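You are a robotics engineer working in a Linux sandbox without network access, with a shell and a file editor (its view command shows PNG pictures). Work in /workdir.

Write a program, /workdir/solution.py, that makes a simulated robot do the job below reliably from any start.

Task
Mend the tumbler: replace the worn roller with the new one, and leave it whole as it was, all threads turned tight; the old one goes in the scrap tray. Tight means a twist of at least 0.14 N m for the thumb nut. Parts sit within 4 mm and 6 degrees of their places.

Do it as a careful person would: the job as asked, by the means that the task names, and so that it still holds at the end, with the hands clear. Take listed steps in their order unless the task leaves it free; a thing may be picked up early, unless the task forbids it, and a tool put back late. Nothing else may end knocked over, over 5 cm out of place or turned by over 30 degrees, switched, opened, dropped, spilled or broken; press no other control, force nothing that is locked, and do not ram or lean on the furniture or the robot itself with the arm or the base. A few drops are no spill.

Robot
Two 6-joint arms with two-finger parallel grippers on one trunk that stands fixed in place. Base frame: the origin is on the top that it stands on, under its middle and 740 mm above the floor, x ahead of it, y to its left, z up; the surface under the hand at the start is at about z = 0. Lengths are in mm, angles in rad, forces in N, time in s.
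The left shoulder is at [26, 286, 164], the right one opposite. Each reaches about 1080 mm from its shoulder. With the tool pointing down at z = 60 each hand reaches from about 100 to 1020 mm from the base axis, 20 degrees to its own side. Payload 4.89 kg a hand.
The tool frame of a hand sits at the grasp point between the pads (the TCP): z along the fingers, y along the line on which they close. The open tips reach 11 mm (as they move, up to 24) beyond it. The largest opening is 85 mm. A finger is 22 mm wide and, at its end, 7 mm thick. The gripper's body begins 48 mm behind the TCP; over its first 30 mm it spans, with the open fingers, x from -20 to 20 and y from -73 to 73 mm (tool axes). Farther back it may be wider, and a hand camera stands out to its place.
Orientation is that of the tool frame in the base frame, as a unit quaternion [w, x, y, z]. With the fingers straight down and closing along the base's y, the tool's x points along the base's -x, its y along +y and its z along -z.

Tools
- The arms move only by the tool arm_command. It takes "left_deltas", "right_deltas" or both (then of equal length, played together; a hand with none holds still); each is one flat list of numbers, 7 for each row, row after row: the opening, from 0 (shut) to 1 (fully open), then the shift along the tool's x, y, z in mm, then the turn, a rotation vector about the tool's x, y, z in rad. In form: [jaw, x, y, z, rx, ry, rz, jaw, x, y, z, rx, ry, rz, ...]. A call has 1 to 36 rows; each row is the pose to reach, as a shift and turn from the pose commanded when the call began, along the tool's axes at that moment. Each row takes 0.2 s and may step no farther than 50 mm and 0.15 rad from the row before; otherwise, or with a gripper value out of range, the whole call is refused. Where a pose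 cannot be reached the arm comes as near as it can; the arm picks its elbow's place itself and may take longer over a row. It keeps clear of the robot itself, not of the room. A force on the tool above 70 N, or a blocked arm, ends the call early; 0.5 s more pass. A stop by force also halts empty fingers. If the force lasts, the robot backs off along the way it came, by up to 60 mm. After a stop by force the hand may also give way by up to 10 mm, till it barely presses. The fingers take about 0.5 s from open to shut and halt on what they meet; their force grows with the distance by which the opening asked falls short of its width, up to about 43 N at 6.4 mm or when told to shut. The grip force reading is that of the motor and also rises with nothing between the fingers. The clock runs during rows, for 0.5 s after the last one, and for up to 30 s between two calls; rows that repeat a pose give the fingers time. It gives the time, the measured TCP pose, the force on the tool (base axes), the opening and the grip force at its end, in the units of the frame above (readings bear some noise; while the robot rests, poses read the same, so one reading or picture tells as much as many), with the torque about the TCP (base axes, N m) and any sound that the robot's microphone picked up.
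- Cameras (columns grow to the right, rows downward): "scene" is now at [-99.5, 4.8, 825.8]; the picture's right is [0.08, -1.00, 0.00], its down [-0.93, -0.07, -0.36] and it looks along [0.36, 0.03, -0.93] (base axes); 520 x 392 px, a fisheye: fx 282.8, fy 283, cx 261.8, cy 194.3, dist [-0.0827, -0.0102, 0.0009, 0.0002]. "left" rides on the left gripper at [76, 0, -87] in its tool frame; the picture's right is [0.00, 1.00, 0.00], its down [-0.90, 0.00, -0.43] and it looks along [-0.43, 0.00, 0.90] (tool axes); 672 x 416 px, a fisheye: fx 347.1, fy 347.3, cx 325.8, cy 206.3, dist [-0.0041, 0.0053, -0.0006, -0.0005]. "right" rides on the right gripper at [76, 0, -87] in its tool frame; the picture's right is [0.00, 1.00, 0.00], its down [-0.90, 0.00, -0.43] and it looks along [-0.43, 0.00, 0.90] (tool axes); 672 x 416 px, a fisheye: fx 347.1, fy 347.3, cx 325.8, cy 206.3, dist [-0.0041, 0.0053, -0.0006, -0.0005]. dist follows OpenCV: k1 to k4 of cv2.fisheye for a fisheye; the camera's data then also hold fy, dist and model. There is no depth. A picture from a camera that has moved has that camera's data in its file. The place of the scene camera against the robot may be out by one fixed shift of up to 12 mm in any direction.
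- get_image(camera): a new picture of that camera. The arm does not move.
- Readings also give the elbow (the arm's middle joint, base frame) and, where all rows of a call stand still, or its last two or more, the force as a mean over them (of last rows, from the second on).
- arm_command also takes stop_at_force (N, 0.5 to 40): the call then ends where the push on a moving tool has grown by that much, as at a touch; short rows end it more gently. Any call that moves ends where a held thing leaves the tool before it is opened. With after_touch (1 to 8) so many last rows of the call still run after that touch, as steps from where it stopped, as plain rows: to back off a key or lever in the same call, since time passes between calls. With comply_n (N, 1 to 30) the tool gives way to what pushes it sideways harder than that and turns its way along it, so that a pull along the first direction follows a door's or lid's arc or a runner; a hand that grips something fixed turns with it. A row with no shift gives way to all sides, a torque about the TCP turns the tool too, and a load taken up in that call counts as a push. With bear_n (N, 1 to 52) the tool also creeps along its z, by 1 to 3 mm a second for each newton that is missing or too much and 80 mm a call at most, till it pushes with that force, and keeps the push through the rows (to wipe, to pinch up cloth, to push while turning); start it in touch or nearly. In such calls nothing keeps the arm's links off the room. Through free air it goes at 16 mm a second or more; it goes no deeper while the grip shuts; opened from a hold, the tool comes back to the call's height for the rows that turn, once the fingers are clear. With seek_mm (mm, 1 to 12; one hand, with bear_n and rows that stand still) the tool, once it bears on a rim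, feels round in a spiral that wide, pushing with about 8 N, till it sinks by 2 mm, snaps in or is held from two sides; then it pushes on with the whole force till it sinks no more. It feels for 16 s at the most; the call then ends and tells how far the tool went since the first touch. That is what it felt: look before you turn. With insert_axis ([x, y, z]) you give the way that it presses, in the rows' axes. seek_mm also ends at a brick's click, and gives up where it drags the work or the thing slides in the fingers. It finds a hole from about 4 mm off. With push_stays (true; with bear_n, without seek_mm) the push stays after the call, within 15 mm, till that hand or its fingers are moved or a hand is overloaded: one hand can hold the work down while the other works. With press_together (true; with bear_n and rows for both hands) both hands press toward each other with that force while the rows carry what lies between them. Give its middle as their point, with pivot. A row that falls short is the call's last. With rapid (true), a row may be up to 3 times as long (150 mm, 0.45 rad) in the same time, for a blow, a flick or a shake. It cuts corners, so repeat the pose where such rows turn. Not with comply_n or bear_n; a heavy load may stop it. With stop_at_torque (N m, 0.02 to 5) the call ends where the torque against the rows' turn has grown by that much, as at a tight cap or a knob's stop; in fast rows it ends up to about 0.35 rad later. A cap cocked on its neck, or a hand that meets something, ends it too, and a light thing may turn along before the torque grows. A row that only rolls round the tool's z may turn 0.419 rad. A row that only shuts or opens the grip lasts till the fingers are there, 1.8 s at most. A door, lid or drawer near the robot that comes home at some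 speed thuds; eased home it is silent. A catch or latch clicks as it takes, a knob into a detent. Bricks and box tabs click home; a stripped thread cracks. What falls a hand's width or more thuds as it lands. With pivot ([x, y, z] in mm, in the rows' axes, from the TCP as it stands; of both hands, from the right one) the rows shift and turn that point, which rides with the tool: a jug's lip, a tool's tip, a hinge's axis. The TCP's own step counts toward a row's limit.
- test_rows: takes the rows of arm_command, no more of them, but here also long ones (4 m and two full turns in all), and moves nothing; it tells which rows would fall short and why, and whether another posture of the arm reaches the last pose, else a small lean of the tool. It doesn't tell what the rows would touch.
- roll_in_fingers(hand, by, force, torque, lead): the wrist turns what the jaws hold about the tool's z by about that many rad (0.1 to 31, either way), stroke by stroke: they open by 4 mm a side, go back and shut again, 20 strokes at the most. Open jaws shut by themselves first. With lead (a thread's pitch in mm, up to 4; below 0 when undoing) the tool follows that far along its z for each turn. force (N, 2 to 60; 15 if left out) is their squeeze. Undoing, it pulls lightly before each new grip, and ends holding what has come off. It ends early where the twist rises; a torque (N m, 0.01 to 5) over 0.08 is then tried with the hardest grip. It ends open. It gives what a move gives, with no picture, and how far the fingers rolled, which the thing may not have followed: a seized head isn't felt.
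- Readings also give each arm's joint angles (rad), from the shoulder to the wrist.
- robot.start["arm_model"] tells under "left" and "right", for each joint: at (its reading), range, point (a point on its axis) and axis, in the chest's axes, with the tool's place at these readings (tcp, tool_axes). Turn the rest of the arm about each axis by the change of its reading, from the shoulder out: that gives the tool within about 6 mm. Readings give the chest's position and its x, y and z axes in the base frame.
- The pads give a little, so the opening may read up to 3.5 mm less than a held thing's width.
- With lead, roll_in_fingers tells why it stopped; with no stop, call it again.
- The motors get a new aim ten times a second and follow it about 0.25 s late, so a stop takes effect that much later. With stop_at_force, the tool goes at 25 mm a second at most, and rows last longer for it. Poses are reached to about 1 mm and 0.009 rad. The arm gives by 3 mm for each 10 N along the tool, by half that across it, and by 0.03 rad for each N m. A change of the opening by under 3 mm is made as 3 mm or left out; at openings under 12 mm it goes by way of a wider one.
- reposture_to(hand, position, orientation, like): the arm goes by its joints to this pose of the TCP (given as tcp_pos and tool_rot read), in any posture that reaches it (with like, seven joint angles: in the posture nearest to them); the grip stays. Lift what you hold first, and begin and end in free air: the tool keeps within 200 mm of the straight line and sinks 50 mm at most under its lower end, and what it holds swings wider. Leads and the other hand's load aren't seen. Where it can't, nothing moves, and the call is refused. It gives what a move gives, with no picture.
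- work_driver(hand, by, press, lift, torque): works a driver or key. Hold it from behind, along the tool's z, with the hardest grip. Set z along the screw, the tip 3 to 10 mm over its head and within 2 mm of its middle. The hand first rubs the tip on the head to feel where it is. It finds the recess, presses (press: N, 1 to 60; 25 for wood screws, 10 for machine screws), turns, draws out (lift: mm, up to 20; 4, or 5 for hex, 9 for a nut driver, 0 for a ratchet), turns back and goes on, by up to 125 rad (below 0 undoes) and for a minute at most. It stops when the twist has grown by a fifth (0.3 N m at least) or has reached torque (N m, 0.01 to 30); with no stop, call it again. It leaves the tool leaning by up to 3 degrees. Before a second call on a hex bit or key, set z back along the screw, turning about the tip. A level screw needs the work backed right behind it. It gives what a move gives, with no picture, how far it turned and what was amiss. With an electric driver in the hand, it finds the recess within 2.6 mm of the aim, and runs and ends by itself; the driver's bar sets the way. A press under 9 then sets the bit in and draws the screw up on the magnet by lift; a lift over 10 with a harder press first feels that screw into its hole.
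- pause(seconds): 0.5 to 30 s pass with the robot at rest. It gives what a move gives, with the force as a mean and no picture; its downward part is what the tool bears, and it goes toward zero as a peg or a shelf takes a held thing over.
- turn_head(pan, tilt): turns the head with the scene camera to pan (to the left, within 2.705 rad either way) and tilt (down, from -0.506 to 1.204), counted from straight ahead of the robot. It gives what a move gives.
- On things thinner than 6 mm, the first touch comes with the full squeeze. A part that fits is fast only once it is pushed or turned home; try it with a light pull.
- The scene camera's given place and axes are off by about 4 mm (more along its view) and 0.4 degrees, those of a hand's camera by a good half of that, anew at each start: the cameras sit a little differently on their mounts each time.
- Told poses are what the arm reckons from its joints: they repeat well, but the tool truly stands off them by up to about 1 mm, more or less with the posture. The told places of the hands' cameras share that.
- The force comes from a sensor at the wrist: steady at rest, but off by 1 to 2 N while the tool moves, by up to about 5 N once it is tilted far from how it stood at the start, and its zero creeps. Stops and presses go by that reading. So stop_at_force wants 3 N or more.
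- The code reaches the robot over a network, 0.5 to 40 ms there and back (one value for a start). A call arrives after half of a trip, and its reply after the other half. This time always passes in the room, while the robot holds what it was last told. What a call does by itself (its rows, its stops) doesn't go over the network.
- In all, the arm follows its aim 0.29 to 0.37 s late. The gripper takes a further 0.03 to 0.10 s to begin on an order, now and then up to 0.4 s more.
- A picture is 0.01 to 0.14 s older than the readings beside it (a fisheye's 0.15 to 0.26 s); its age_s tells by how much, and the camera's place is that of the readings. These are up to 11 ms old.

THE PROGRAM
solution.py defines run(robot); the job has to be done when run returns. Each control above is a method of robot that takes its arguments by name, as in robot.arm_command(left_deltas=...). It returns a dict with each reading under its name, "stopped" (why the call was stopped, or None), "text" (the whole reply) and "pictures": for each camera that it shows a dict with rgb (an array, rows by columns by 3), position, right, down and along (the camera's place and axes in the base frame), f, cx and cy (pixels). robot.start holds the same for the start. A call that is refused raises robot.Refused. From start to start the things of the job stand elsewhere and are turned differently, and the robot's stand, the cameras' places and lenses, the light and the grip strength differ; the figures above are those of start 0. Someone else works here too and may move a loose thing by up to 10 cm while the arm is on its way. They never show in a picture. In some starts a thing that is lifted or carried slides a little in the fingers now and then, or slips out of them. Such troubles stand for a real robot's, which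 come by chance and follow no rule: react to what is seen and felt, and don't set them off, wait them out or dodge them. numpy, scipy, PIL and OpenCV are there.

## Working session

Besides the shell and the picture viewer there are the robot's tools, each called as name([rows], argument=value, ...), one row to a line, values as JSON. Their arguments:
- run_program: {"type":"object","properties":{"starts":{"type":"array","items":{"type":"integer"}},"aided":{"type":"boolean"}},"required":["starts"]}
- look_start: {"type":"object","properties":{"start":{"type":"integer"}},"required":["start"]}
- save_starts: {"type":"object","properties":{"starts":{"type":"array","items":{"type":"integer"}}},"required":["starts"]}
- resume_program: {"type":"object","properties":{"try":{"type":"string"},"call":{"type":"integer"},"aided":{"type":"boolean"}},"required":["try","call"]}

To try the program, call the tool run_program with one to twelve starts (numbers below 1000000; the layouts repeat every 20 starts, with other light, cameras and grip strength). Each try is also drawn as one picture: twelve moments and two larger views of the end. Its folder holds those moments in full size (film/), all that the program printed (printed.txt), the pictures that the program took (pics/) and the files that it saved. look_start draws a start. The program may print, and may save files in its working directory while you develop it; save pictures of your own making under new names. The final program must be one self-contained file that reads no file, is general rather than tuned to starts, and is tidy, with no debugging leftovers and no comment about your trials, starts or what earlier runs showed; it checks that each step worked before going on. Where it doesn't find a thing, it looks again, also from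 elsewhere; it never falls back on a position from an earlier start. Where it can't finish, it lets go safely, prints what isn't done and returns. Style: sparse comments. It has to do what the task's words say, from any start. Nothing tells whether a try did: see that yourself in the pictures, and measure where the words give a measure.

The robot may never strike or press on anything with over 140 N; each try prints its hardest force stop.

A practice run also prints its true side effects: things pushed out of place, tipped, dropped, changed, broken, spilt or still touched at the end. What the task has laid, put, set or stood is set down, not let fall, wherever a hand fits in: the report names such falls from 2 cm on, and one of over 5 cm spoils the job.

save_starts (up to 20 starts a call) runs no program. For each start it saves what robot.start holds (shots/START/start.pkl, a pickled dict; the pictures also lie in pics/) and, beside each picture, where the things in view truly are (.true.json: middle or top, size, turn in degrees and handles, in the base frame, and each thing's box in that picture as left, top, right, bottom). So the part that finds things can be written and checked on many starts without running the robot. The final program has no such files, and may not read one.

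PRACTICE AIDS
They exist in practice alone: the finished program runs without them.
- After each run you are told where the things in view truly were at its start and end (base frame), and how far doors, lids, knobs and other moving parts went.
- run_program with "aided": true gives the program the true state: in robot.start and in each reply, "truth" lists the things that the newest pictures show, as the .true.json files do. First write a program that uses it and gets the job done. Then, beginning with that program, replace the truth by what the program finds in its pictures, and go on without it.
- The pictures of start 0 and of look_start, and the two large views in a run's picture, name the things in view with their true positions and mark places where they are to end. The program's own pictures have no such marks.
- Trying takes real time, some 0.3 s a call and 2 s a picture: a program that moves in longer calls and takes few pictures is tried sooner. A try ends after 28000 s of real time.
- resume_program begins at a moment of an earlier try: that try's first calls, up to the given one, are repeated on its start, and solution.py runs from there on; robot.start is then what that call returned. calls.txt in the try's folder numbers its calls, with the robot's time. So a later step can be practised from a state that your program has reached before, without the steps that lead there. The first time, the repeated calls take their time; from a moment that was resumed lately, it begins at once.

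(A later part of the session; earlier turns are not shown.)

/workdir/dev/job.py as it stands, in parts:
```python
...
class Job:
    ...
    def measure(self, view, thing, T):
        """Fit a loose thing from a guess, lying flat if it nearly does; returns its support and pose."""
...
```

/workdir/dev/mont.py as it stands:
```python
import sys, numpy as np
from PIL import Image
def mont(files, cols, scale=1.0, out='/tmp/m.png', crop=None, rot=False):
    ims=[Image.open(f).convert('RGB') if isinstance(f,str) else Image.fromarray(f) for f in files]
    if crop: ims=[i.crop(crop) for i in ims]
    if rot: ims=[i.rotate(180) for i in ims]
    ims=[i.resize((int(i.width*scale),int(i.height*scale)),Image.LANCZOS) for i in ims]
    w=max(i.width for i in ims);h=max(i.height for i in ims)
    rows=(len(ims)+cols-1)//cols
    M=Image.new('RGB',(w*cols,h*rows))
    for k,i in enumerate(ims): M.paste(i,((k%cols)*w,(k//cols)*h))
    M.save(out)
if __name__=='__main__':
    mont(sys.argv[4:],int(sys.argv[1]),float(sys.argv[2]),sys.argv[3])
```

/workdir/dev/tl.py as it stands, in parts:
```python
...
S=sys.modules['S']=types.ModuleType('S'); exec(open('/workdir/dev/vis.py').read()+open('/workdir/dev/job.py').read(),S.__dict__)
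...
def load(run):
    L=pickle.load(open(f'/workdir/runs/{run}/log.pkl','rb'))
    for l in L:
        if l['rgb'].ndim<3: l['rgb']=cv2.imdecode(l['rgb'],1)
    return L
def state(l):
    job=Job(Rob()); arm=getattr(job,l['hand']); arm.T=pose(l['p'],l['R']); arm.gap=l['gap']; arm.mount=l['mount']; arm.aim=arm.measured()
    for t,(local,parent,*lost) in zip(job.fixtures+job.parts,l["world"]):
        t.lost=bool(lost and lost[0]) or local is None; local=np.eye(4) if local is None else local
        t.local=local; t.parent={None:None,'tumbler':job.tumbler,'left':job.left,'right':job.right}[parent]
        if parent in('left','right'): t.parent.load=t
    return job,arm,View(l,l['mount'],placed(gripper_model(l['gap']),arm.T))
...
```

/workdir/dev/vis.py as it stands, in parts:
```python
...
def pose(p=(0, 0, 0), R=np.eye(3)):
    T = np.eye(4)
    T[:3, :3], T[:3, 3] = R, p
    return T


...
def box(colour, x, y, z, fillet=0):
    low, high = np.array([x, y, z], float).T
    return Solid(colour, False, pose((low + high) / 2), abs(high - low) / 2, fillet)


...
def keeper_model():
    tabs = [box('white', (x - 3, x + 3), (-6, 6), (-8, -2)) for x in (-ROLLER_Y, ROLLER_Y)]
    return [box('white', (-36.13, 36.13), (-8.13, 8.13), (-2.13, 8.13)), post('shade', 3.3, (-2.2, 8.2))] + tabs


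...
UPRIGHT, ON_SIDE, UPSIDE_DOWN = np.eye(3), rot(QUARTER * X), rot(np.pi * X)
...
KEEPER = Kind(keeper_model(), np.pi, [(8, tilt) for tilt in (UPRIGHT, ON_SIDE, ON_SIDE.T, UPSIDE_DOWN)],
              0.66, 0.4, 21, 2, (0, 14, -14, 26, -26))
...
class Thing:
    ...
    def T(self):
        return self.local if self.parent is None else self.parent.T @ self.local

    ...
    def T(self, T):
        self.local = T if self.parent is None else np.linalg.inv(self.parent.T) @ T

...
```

View /tmp/m.png

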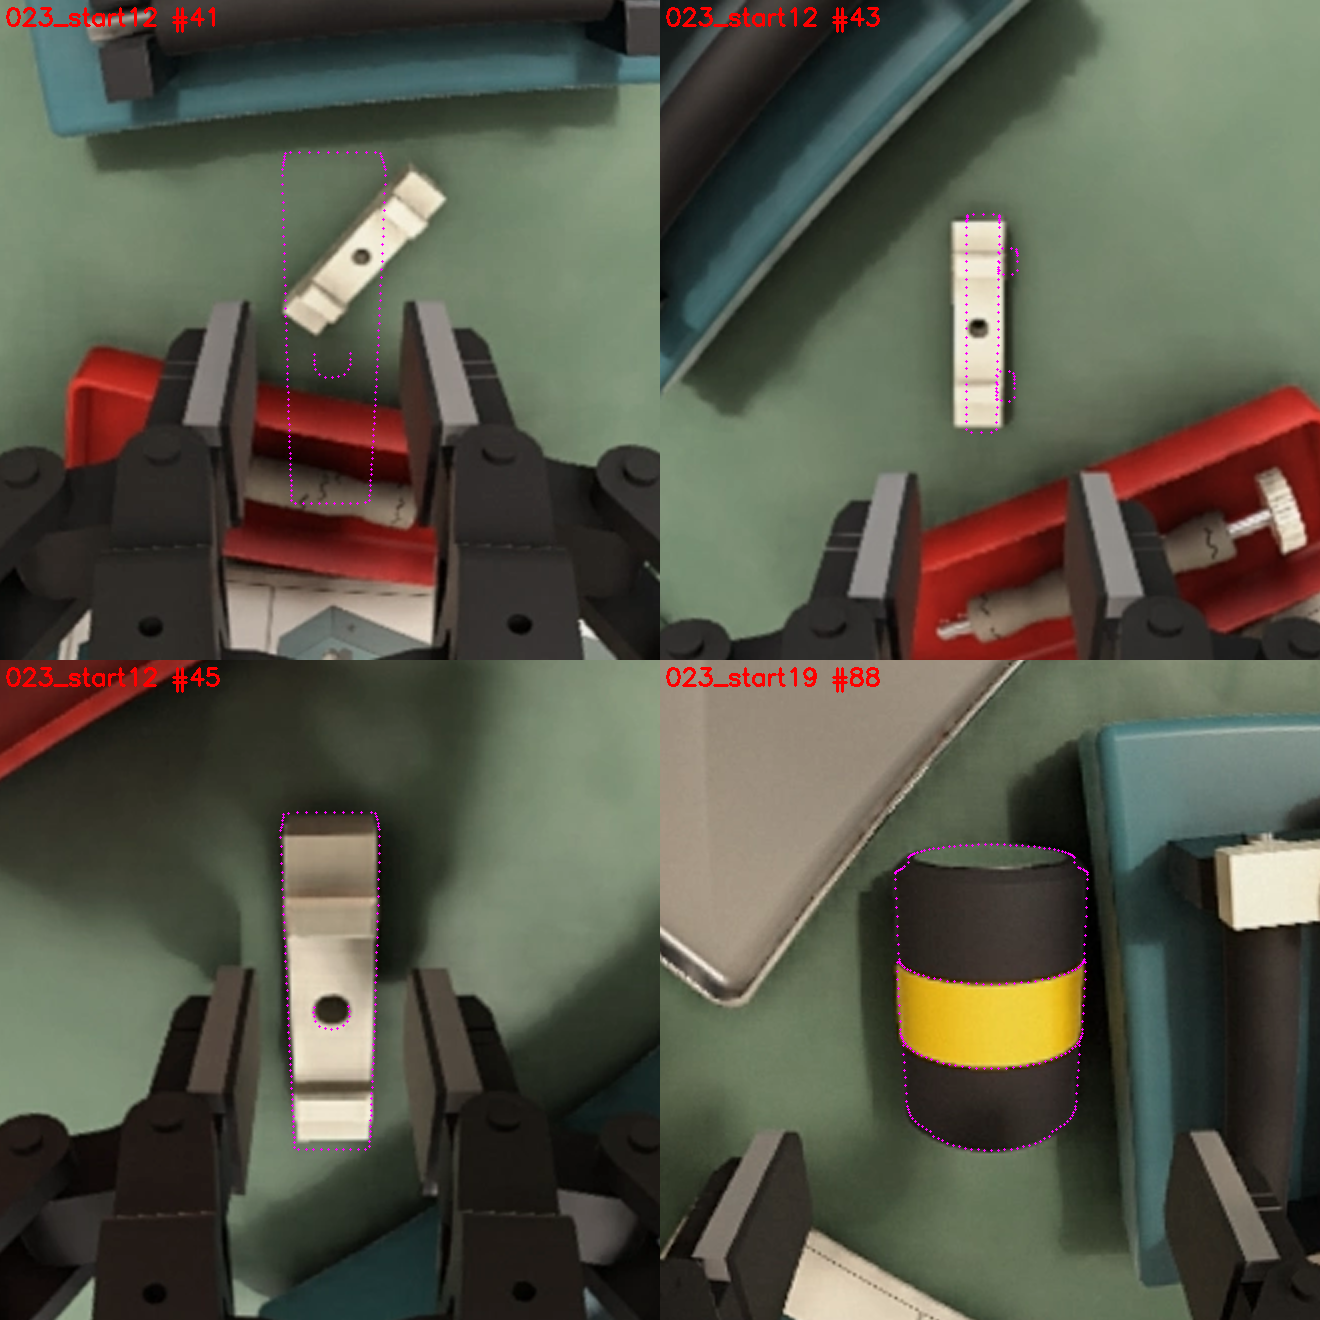

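```bash
cd /workdir/dev; cat > t20.py <<'E'
from tl import *
cases=[]
for run,idx in (('022_start1',[56,57,59,60,64,65,66]),('022_start14',[49,57,63,64]),('022_start10',[51,54,56]),('023_start12',[43,45])):
    L=load(run)
    for i in idx:
        l=L[i]; job,arm,v=state(l); job2=state(L[i+1])[0]
        k=min(range(2),key=lambda k:np.linalg.norm((job2.keepers[k].p-l['p'])[:2])+30*job2.keepers[k].upright)
        t=job.keepers[k]; T=job2.keepers[k].T if job2.keepers[k].parent is None else t.T
        if run=='023_start12': T=T@pose(R=UPSIDE_DOWN)
        cases.append((job,v,t,T))
S.FALLEN=1
for w,hx,d in [(6,3,-8),(7,3,-8),(8,3,-8),(8,2.5,-8),(8,3.4,-8),(8,3,-7),(8,3,-9)]:
    KEEPER.model=keeper_model()[:2]+[box('white',(x-hx,x+hx),(-w,w),(d,-2)) for x in (-22,22)]
    r=[job.measure(v,t,T)[0] for job,v,t,T in cases]; print(w,hx,d,np.round(r,2),'%.3f'%np.mean(r),flush=True)
E
python t20.py; cat probe1.py | head -30
```

```text
6 3 -8 [0.69 0.46 0.71 0.59 0.62 0.48 0.28 0.64 0.66 0.68 0.44 0.53 0.51 0.87 0.53 0.43] 0.569
7 3 -8 [0.69 0.47 0.74 0.6  0.61 0.48 0.28 0.66 0.67 0.68 0.43 0.51 0.52 0.87 0.54 0.43] 0.573
8 3 -8 [0.78 0.51 0.78 0.58 0.6  0.48 0.28 0.73 0.71 0.67 0.43 0.46 0.51 0.87 0.6  0.49] 0.593
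8 2.5 -8 [0.78 0.55 0.81 0.57 0.6  0.45 0.26 0.73 0.71 0.67 0.41 0.53 0.5  0.87 0.6  0.52] 0.599
8 3.4 -8 [0.75 0.49 0.76 0.58 0.61 0.53 0.31 0.7  0.7  0.66 0.45 0.46 0.51 0.87 0.59 0.48] 0.591
8 3 -7 [0.79 0.54 0.8  0.59 0.59 0.48 0.28 0.74 0.71 0.64 0.43 0.46 0.53 0.87 0.61 0.5 ] 0.596
8 3 -9 [0.76 0.49 0.77 0.58 0.54 0.47 0.28 0.71 0.71 0.61 0.41 0.42 0.48 0.87 0.59 0.47] 0.572

import re
def run(robot):
    job = Job(robot); L, R = job.left, job.right
    for arm in job.arms: arm.go(raised(arm.aim, 330), arm.home, step=45)
    out = open('out.txt', 'w')
    def why(arm, targets):
        t = robot.test_rows(**arm.rows(arm.path(targets, 400, 1.5)))['text']
        return 'ok' if 'every row is in reach' in t else t[:330].replace('\n', ' ')
    p = np.array([144, 219, 30.])
    for arm in (L, R):
        for yaw in (0.47, 0.47 - np.pi):
            h = arm.stance(p, yaw)
            print(arm.name, h.round(2), why(arm, arm.route(arm.aim, h, 145) + [h]), file=out)
    for pitch in (0, 0.2, 0.4, 0.6):
        for r in (140, 170, 200, 230, 260):
            s = ''
            for turn in np.arange(-3, 3.1, 0.5):
                q = L.base + r * np.array([np.cos(-1.18), np.sin(-1.18), 0]) + 30 * UP
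                h = stance(q, L.heading(q) + turn, pitch)
                s += '#' if L.reaches(L.route(L.aim, h, 145) + [h]) else '.'
            print('left pitch', pitch, 'r', r, s, file=out)
    for park in ([420, 400, 330], [560, 250, 400], [330, 620, 330], [150, 740, 340]):
        L.go(L.stance(np.array(park, float), L.heading(np.array(park))), step=45)
        print('park', park, 'heading %.2f' % L.heading(np.array(park)), file=out)
        for y in (300, 260, 220, 180, 140):
            s = ''
            for x in (60, 100, 140, 180, 220, 260):
                for turn in (-2.4, -1.2, 0, 1.2, 2.4):
                    q = np.array([x, y, 30.]); h = stance(q, R.heading(q) + turn)
```

```bash
cd /workdir/dev; wc -l vis.py job.py dbg.py; cat mk.sh; cat vis.py
```

```text
  448 vis.py
  715 job.py
   87 dbg.py
 1250 total
cd /workdir/dev; if [ "$1" = final ]; then cat vis.py job.py > ../solution.py; else (cat vis.py job.py; echo; echo "$1"; cat dbg.py) > ../solution.py; fi; python -c "import sys; sys.path.insert(0,'..'); import solution" && wc -l ../solution.py; awk 'length>120{print FILENAME": "FNR" long"}' vis.py job.py
"""Mend the rock tumbler: swap its worn drive roller for the new one.

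Things are modelled as boxes and cylinders. They are found by matching their colours in a picture
and measured by fitting their outlines to its edges. Lengths are in mm.
"""
from collections import namedtuple
from contextlib import suppress
from dataclasses import dataclass, replace
from itertools import islice
from operator import itemgetter

import cv2
import numpy as np
from scipy.spatial.transform import Rotation

X, Y, UP = np.eye(3)
LEVEL = X + Y
QUARTER = np.pi / 2
first = itemgetter(0)


# ---------------------------------------------------------------- geometry

def rot(vector):
    return Rotation.from_rotvec(vector).as_matrix()


def pose(p=(0, 0, 0), R=np.eye(3)):
    T = np.eye(4)
    T[:3, :3], T[:3, 3] = R, p
    return T


def apply(T, points):
    return np.asarray(points) @ T[:3, :3].T + T[:3, 3]


def unit(v):
    return v / np.maximum(np.linalg.norm(v, axis=-1, keepdims=True), 1e-9)


def bearing(v):
    return np.arctan2(v[1], v[0])


def wrap(angle, period=2 * np.pi):
    return (angle + period / 2) % period - period / 2


def grid(*axes):
    return np.stack(np.meshgrid(*axes, indexing='ij'), -1)


Solid = namedtuple('Solid', 'colour round T half fillet')


def box(colour, x, y, z, fillet=0):
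    low, high = np.array([x, y, z], float).T
    return Solid(colour, False, pose((low + high) / 2), abs(high - low) / 2, fillet)


def rod(colour, r, x, y=0, z=0):
    T = pose([sum(x) / 2, y, z], rot(QUARTER * Y))
    return Solid(colour, True, T, np.array([r, r, abs(x[1] - x[0]) / 2]), 0)


def post(colour, r, z, x=0):
    return Solid(colour, True, pose([x, 0, sum(z) / 2]), np.array([r, r, (z[1] - z[0]) / 2]), 0)


def placed(solids, T):
    return [s._replace(T=T @ s.T) for s in solids]


def cast(solids, eye, rays):
    """Depth at which each ray meets each solid; a last row stands for the background."""
    depth = np.full((len(solids) + 1, len(rays)), 1e6)
    for k, s in enumerate(solids):
        o = (eye - s.T[:3, 3]) @ s.T[:3, :3] / s.half
        d = rays @ s.T[:3, :3] / s.half + 1e-13
        near, far = np.minimum((-1 - o) / d, (1 - o) / d), np.maximum((-1 - o) / d, (1 - o) / d)
        if s.round:
            a, b = (d[:, :2] ** 2).sum(1), d[:, :2] @ o[:2]
            root = np.sqrt(np.maximum(b * b - a * (o[:2] @ o[:2] - 1), 0))
            near[:, 0] = near[:, 1] = (-b - root) / a
            far[:, 0] = far[:, 1] = (-b + root) / a
        near, far = near.max(1), far.min(1)
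        depth[k] = np.where((near < far) & (near > 0), near, np.inf)
    return depth


def hull(solids):
    marks = np.linspace(-1, 1, 5)
    cube = grid(marks, marks, marks).reshape(-1, 3)
    cube = cube[abs(cube).max(1) == 1]
    drum = cube * np.c_[np.outer(1 / np.maximum(np.hypot(*cube.T[:2]), 1), [1, 1]), np.ones(len(cube))]
    return np.concatenate([apply(s.T, (drum if s.round else cube) * s.half) for s in solids])


def clearance(solids, points):
    """About how near a set of points comes to the solids; below 0 where it reaches into one."""
    least = np.full(points.shape[:-2], np.inf)
    for s in solids:
        q = abs(apply(np.linalg.inv(s.T), points))
        if s.round:
            q[..., 0] = q[..., 1] = np.hypot(q[..., 0], q[..., 1])
        least = np.minimum(least, (q - s.half).max(-1).min(-1))
    return least


def outline(solid, eye, step):
    """Points of a solid's silhouette and their outward normals, square to the line of sight."""
    R, half = solid.T[:3, :3], solid.half - solid.fillet
    o = (eye - solid.T[:3, 3]) @ R
    pieces = [np.zeros((3, 0, 3))]

    def line(middle, axis, out):
        n = max(1, int(2 * half[axis] / step))
        along = np.eye(3)[axis]
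        points = middle + np.outer((2 * np.arange(n) + 1) / n - 1, half[axis] * along)
        pieces.append(np.broadcast_arrays(points, along, out))

    if solid.round:
        angles = np.linspace(0, 2 * np.pi, max(12, int(8 * half[0] / step)), endpoint=False)
        ring = np.c_[np.cos(angles), np.sin(angles), 0 * angles]
        for end in (-1, 1):
            rim = ring[(ring @ o > half[0]) != (end * o[2] > half[2])]
            pieces.append((rim * half[0] + end * half[2] * UP, np.cross(UP, rim), rim + end * UP))
            if np.hypot(*o[:2]) > half[0]:
                out = rot((bearing(o) + end * np.arccos(half[0] / np.hypot(*o[:2]))) * UP) @ X
                line(out * half[0], 2, out)
    else:
        for axis in range(3):
            for signs in ((1, 1), (1, -1), (-1, 1), (-1, -1)):
                out = np.insert(signs, axis, 0)
                if (out * o > half).sum() == 1:
                    line(out * half, axis, out)
    points, tangents, out = np.concatenate(pieces, 1)
    normals = unit(np.cross(points - o, tangents))
    normals *= np.sign((normals * out).sum(1, keepdims=True))
    return apply(solid.T, points + solid.fillet * normals), normals @ R.T


# ---------------------------------------------------------------- models

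STUD_X, ROLLER_Y, DECK_Z, TRAY_FLOOR = 62, 22, 50.5, 4


def tumbler_model():
    """Origin on the table between the studs, x toward the gear, the idle roller at +y."""
    solids = [box('teal', (-90, 100), (-55, 55), (2, DECK_Z), 5.5),
              rod('black', 10, (-54, 54), ROLLER_Y, 70), rod('steel', 2.8, (-71, 71), ROLLER_Y, 70)]
    for x in (-STUD_X, STUD_X):
        solids += [box('black', (x - 6, x + 6), (-39.7, 39.7), (DECK_Z, 66)), post('steel', 3, (81, 101), x)]
        solids += [box('black', (x - 6, x + 6), y, (66, 81)) for y in ((-39.7, -25.6), (-18.4, 18.4), (25.6, 39.7))]
    return solids


def roller_model(colour):
    return [rod(colour, 10, (-53.8, 53.8)), rod('steel', 2.8, (-71, 71.5)), rod('white', 16, (71.5, 80.5))]


def tray_model(colour, x, y, height):
    walls = [box(colour, (s * x, s * (x - 3)), (-y, y), (0, height)) for s in (-1, 1)]
    walls += [box(colour, (-x, x), (s * y, s * (y - 3)), (0, height)) for s in (-1, 1)]
    return [box(colour, (-x, x), (-y, y), (0, TRAY_FLOOR))] + walls


def keeper_model():
    tabs = [box('white', (x - 3, x + 3), (-6, 6), (-8, -2)) for x in (-ROLLER_Y, ROLLER_Y)]
    return [box('white', (-36.13, 36.13), (-8.13, 8.13), (-2.13, 8.13)), post('shade', 3.3, (-2.2, 8.2))] + tabs


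def barrel_model():
    shell = [rod('black', 27.8, x) for x in ((-37.5, -12.2), (12.2, 37.5))]
    return shell + [rod('yellow', 28.4, (-12.2, 12.2)), rod('black', 24, (-42, 42))]


def tip_reach(gap):
    """How far the finger tips stand beyond the TCP."""
    return np.sqrt(57.5 ** 2 - (gap / 2 - 5.5) ** 2) - 33


def gripper_model(gap):
    tip, pad = tip_reach(gap), gap / 2
    solids = [box('hand', (-21, 21), (-74, 74), (-80, -47)), post('hand', 42, (-180, -80)),
              box('hand', (55, 100), (-25, 25), (-110, -72))]
    for s in (-1, 1):
        solids += [box('hand', (-12, 12), (s * pad, s * (pad + 8.5)), (tip - 40, tip + 0.5)),
                   box('hand', (-9, 9), (s * (pad + 5), s * (pad + 15)), (tip - 40, tip - 12)),
                   box('hand', (-19, 19), (s * (pad - 3), s * (pad + 26)), (tip - 75, tip - 36)),
                   box('hand', (-19, 19), (s * pad, s * min(pad + 45, 74)), (tip - 75, tip - 56))]
    return solids


@dataclass(eq=False)
class Kind:
    model: list
    turn: float  # after which it looks the same again
    rests: list  # height of its middle and tilt, for each way it may lie
    sure: float  # support of a clear sighting
    bite: float = 0  # how far the finger tips reach past its middle
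    entry: float = 0  # how far above its seat it first meets the tumbler
    ways: int = 2  # from how many sides it can be gripped
    shifts: tuple = (0,)  # and how far from its middle


UPRIGHT, ON_SIDE, UPSIDE_DOWN = np.eye(3), rot(QUARTER * X), rot(np.pi * X)
TUMBLER = Kind(tumbler_model(), 2 * np.pi, [(0, UPRIGHT)], 0.48)
PARTS_TRAY = Kind(tray_model('steel', 100, 85, 14), np.pi, [(0, UPRIGHT)], 0.48)
SCRAP_TRAY = Kind(tray_model('red', 100, 42.5, 28), np.pi, [(0, UPRIGHT)], 0.5)
BARREL = Kind(barrel_model(), np.pi, [(28, UPRIGHT)], 0.5, 10, 8)
NUT = Kind([post('brass', 10.45, (-6, 6))._replace(fillet=1)], np.pi, [(6, UPRIGHT), (10.5, ON_SIDE)],
           0.64, 4.8, 5, 12, (0, 4, -4))
KEEPER = Kind(keeper_model(), np.pi, [(8, tilt) for tilt in (UPRIGHT, ON_SIDE, ON_SIDE.T, UPSIDE_DOWN)],
              0.66, 0.4, 21, 2, (0, 14, -14, 26, -26))
NEW_ROLLER = Kind(roller_model('orange'), 2 * np.pi, [(14, UPRIGHT)], 0.55, 9.5, 15, 2, (0, 28, -28, 40, -40))
WORN_ROLLER = replace(NEW_ROLLER, model=roller_model('tan'), sure=0.45)


class Thing:
    """A model at a pose, which is kept relative to whatever carries it."""

    def __init__(self, name, kind, seat=None, spot=(0, 0)):
        self.name, self.kind, self.seat, self.spot = name, kind, seat, spot
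        self.parent, self.local, self.lost = None, pose(260 * X), True

    @property
    def T(self):
        return self.local if self.parent is None else self.parent.T @ self.local

    @T.setter
    def T(self, T):
        self.local = T if self.parent is None else np.linalg.inv(self.parent.T) @ T

    @property
    def p(self):
        return self.T[:3, 3].copy()

    @property
    def yaw(self):
        return bearing(self.T[:3, 0])

    @property
    def upright(self):
        return (abs(self.T[2, 2]) if self.kind is NUT else self.T[2, 2]) > 0.7

    def attach(self, parent, lost=False):
        T = self.T
        self.parent, self.lost = parent, lost
        self.T = T

    def solids(self):
        return placed(self.kind.model, self.T)

    def under(self, p, margin=0):
        foot = self.solids()[0]
        return not self.lost and (abs(apply(np.linalg.inv(foot.T), p)) < foot.half + margin)[:2].all()


# ---------------------------------------------------------------- vision

# Hue, saturation and value (the mat's is 1): each rises from 0 to 1 and falls again over four marks.
ANY = (-999, -998, 998, 999)
COLOURS = {'mat': ((70, 100, 155, 175), (0.05, 0.1, 0.3, 0.4), (0.1, 0.3, 8, 9)),
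           'teal': ((155, 175, 205, 220), (0.12, 0.24, 0.6, 0.8), (0.05, 0.25, 8, 9)),
           'black': (ANY, (-1, 0, 0.3, 0.6), (-1, 0, 0.5, 0.9)),
           'white': (ANY, (-1, 0, 0.2, 0.35), (0.7, 1.9, 8, 9)),
           'shade': (ANY, (-1, 0, 0.5, 0.8), (-1, 0, 0.9, 1.6)),
           'steel': ((-99, -60, 50, 80), (-1, 0, 0.18, 0.28), (0.45, 0.8, 8, 9)),
           'tan': ((5, 22, 50, 75), (0.06, 0.13, 0.3, 0.42), (0.25, 0.55, 8, 9)),
           'brass': ((27, 36, 55, 70), (0.3, 0.6, 1, 2), (0.2, 0.5, 8, 9)),
           'yellow': ((36, 44, 70, 90), (0.2, 0.45, 1, 2), (0.6, 1, 8, 9)),
           'orange': ((7, 11, 19, 26), (0.3, 0.55, 1, 2), (0.3, 0.6, 8, 9)),
           'red': ((-15, -5, 7, 11), (0.3, 0.55, 1, 2), (0.1, 0.3, 8, 9))}


class View:
    """A fisheye picture, white-balanced on the green mat."""

    def __init__(self, picture, mount=np.eye(4), blockers=()):
        axes = np.array([picture['right'], picture['down'], picture['along']]).T
        self.told, self.mount, self.blockers = pose(picture['position'], axes), mount, list(blockers)
        self.focal, self.centre = np.array([picture['f'], picture['fy']]), np.array([picture['cx'], picture['cy']])
        self.lens = [*picture['dist'][::-1], 1]
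        image = cv2.GaussianBlur(picture['rgb'].astype(np.float32), (0, 0), 0.7) + 1
        pixels = image[::3, ::3].reshape(-1, 3)
        r, g, b = pixels.T
        mat = pixels[(g * g > 1.17 * r * b) & (g > 1.03 * b) & (g > 0.95 * r) & (g > 40)]
        level = np.median(mat / mat[:, 1:2], 0) * np.median(mat[:, 1]) if len(mat) > 300 else [105, 125, 110]
        image = (image / level * [0.84, 1, 0.88]).astype(np.float32)
        self.tones, self.hsv = np.sqrt(image), cv2.cvtColor(image, cv2.COLOR_RGB2HSV)
        self.hsv[..., 0] = (self.hsv[..., 0] + 60) % 360 - 60
        self.maps = {}

    @property
    def T(self):
        return self.told @ self.mount

    def likeness(self, colour):
        if colour not in self.maps:
            ramps = [np.interp(self.hsv[..., k], marks, [0, 1, 1, 0]) for k, marks in enumerate(COLOURS[colour])]
            ramps[0] = np.maximum(ramps[0], np.interp(self.hsv[..., 1], [0.06, 0.1], [1, 0]))
            self.maps[colour] = np.prod(ramps, 0).astype(np.float32)
        return self.maps[colour]

    def project(self, points):
        q = apply(np.linalg.inv(self.T), points)
        radius = np.hypot(q[..., 0], q[..., 1]) + 1e-9
        angle = np.arctan2(radius, q[..., 2])
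        scale = angle * np.polyval(self.lens, angle ** 2) / radius
        return q[..., :2] * scale[..., None] * self.focal + self.centre

    def shows(self, pixels, margin=5):
        return ((pixels > margin) & (pixels < np.array(self.hsv.shape[1::-1]) - margin)).all(-1)


def sample(image, pixels):
    return cv2.remap(image, pixels.astype(np.float32), None, cv2.INTER_LINEAR)


def grain(image, soft):
    """Edge strength and direction as two channels that are the same for a rising and a falling edge."""
    slope = np.atleast_3d(cv2.Sobel(image, -1, 1, 0) + 1j * cv2.Sobel(image, -1, 0, 1))
    square = (slope ** 2).sum(2)
    square /= abs(square) + soft ** 2
    return np.dstack([square.real, square.imag]).astype(np.float32)


def search(view, solids, centre, radius, yaws):
    """Yields, best first, level shifts and turns at which solids, given at their height, match the view."""
    size = max(np.linalg.norm(s.T[:2, 3]) + np.linalg.norm(s.half) for s in solids)
    cell = np.clip(size / 25, 1.5, 4)
    n, m = int(size / cell) + 6, int((radius + size) / cell) + 6
    spots = cell * grid(np.arange(-n, n + 1), np.arange(-n, n + 1), [0])[:, :, 0]
    depth = cast(solids, 1e4 * UP, unit(spots.reshape(-1, 3) - 1e4 * UP))
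    colours = np.array([s.colour for s in solids] + [''])[depth.argmin(0)].reshape(spots.shape[:2])
    heights = 1e4 - depth.min(0).reshape(colours.shape)
    ground = cell * grid(np.arange(-m, m + 1), np.arange(-m, m + 1), [0])[:, :, 0] + centre * LEVEL
    scores, total = np.zeros((len(yaws), *ground.shape[:2]), np.float32), 0
    for colour in sorted(set(colours.ravel()) - {''}):
        mask = (colours == colour).astype(np.float32)
        weight = np.sqrt(mask.sum()) * (0.4 if colour in ('black', 'shade', 'steel') else 1)
        pixels = view.project(ground + np.median(heights[mask > cv2.erode(mask, None)]) * UP)
        plan, edges = sample(view.likeness(colour), pixels), grain(sample(view.tones, pixels), 0.3)
        ring = cv2.dilate(mask, np.ones((11, 11))) - cv2.dilate(mask, None)
        kernel, total = np.dstack([mask / mask.sum() - ring / ring.sum(), mask]), total + weight
        for score, yaw in zip(scores, yaws):
            turned = cv2.warpAffine(kernel, cv2.getRotationMatrix2D((n, n), np.degrees(yaw), 1), mask.shape)
            border = grain(turned[..., 1].copy(), 2)
            border /= np.linalg.norm(border, axis=2).sum()
            score += weight * cv2.filter2D(plan, -1, turned[..., 0])
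            score += weight * sum(cv2.filter2D(edges[..., k], -1, border[..., k]) for k in (0, 1))
    best = scores.max(0) / total * (np.linalg.norm(ground - centre * LEVEL, axis=-1) < radius)
    while best.max() > 0.3:
        i, j = np.unravel_index(best.argmax(), best.shape)
        yield pose(ground[i, j], rot(yaws[scores[:, i, j].argmax()] * UP))
        best[np.linalg.norm(ground - ground[i, j], axis=-1) < max(12, size / 2)] = 0


def visible_edges(view, solids, others):
    """Silhouette points that the view should show, their normals and their solids' numbers."""
    eye, scene = view.T[:3, 3], solids + others + view.blockers
    step = 4 * np.linalg.norm(solids[0].T[:3, 3] - eye) / view.focal[0]
    lines = [outline(s, eye, step) for s in solids]
    points, normals = (np.concatenate(part) for part in zip(*lines))
    owner = np.repeat(np.arange(len(solids)), [len(line[0]) for line in lines])
    colours = np.array([s.colour for s in scene] + [''])
    inside = cast(scene, eye, unit(points - 0.6 * normals - eye)).argmin(0)
    beyond = cast(scene, eye, unit(points + 0.6 * normals - eye))
    beyond[owner, np.arange(len(owner))] = np.inf
    outside = colours[beyond.argmin(0)]
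    distinct = (outside != colours[owner]) | (outside == 'white')
    keep = (inside == owner) & distinct & (outside != 'hand') & view.shows(view.project(points))
    return points[keep], normals[keep], owner[keep], owner


def edge_peaks(view, points, steps, colours, width):
    """Places (in steps of a pixel) and strengths of the edges across each silhouette point."""
    offsets = np.arange(-2 * width - 5, 2 * width + 6) / 2
    start = view.project(points)
    pixels = start[:, None] + offsets[:, None] * (view.project(points + steps) - start)[:, None]
    tones, like = sample(view.tones, pixels), np.zeros(pixels.shape[:2])
    for colour in set(colours):
        like[colours == colour] = sample(view.likeness(colour), pixels[colours == colour])
    slope = np.linalg.norm(tones[:, 4:] - tones[:, :-4], axis=-1)
    before, here, after = slope[:, 2:-4], slope[:, 3:-3], slope[:, 4:-2]
    peak = (here > before) & (here >= after)
    places = offsets[5:-5] + peak * 0.25 * (after - before) / np.maximum(2 * here - before - after, 1e-6)
    return places, peak * here ** 2 / (here ** 2 + 0.08 ** 2), like[:, :-10], like[:, 10:]


def slack(x, y, z, roll, pitch, yaw):
    return np.r_[x, y, z, np.radians([roll, pitch, yaw])]


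def fit(views, slacks, things, span, calibrate=False):
    """Fit poses to the edges in the views, starting up to about `span` off; returns each one's support.

    `slacks` gives for each thing to be fitted how far it may shift and turn, along level axes that
    follow its yaw. What rides on a thing moves with it. The other `things` only hide edges.
    """
    bodies = list(slacks)
    members = [[b] + [t for t in things if t.parent is b and t not in slacks] for b in bodies]
    others = [s for t in things if not any(t in group for group in members) for s in t.solids()]
    starts, mount = [b.T for b in bodies], views[0].mount
    frames = [rot(b.yaw * UP) for b in bodies]
    sigma = np.concatenate([slacks[b] for b in bodies] + [np.repeat([2.5, 0.005], 3) * calibrate])
    x = np.zeros(len(sigma))
    for window in [w for w in span * 0.55 ** np.arange(6) if w > 1.2] + [1, 0.5]:
        groups = [[s for t in group for s in t.solids()] for group in members]
        solids, body_of = sum(groups, []), np.repeat(np.arange(len(bodies)), [len(g) for g in groups])
        scale = max(view.focal[0] / np.linalg.norm(bodies[0].p - view.T[:3, 3]) for view in views)
        width = max(3, int(np.ceil(window * scale)))
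        data, whole = [], []
        for view in views:
            points, normals, owner, every = visible_edges(view, solids, others)
            whole.extend(body_of[every])
            if not len(points):
                continue
            eye, axes, body = view.T[:3, 3], view.T[:3, :3], body_of[owner]
            pixel = np.linalg.norm(points - eye, axis=1, keepdims=True) / view.focal[0]
            J = np.zeros((len(points), len(bodies) + 1, 6))
            J[:, -1] = -np.c_[normals @ axes, np.cross(points - eye, normals) @ axes]
            for k, (b, F) in enumerate(zip(bodies, frames)):
                J[body == k, k] = np.c_[normals @ F, np.cross(points - b.p, normals) @ F][body == k]
            colours = np.array([s.colour for s in solids])[owner]
            data.append((J.reshape(len(points), -1) * sigma / pixel, body,
                         *edge_peaks(view, points, pixel * normals, colours, width + 2)))
        if not data:
            return [0] * len(bodies)
        J, body, places, sharp, inner, outer = (np.concatenate(part) for part in zip(*data))
        strength, move = sharp * (0.2 + inner) * (1.2 - outer), np.zeros(len(x))
        for spread in width * np.array([0.6, 0.5, 0.4, 0.35, 0.3, 0.25, 0.25]):
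            pull = strength * np.exp(-0.5 * ((places - (J @ move)[:, None]) / spread) ** 2)
            mass = pull.sum(1) + 1e-9
            weight = 0.25 * mass / (mass + 0.15) / spread ** 2
            target = (pull * places).sum(1) / mass
            move = np.linalg.solve(J.T @ (J * weight[:, None]) + np.eye(len(x)), J.T @ (weight * target) - x)
        x += move
        twists = (x * sigma).reshape(-1, 2, 3)
        for b, T, F, (shift, turn) in zip(bodies, starts, frames, twists):
            b.T = pose(T[:3, 3] + F @ shift, rot(F @ turn) @ T[:3, :3])
        for view in views:
            view.mount = mount @ pose(twists[-1, 0], rot(twists[-1, 1]))
    near = np.exp(-0.5 * (places - (J @ move)[:, None]) ** 2)
    support = (sharp * near * (0.3 + 0.7 * inner)).max(1)
    return [support[body == k].sum() / max((body == k).sum(), whole.count(k) / 4, 1) for k in range(len(bodies))]
```

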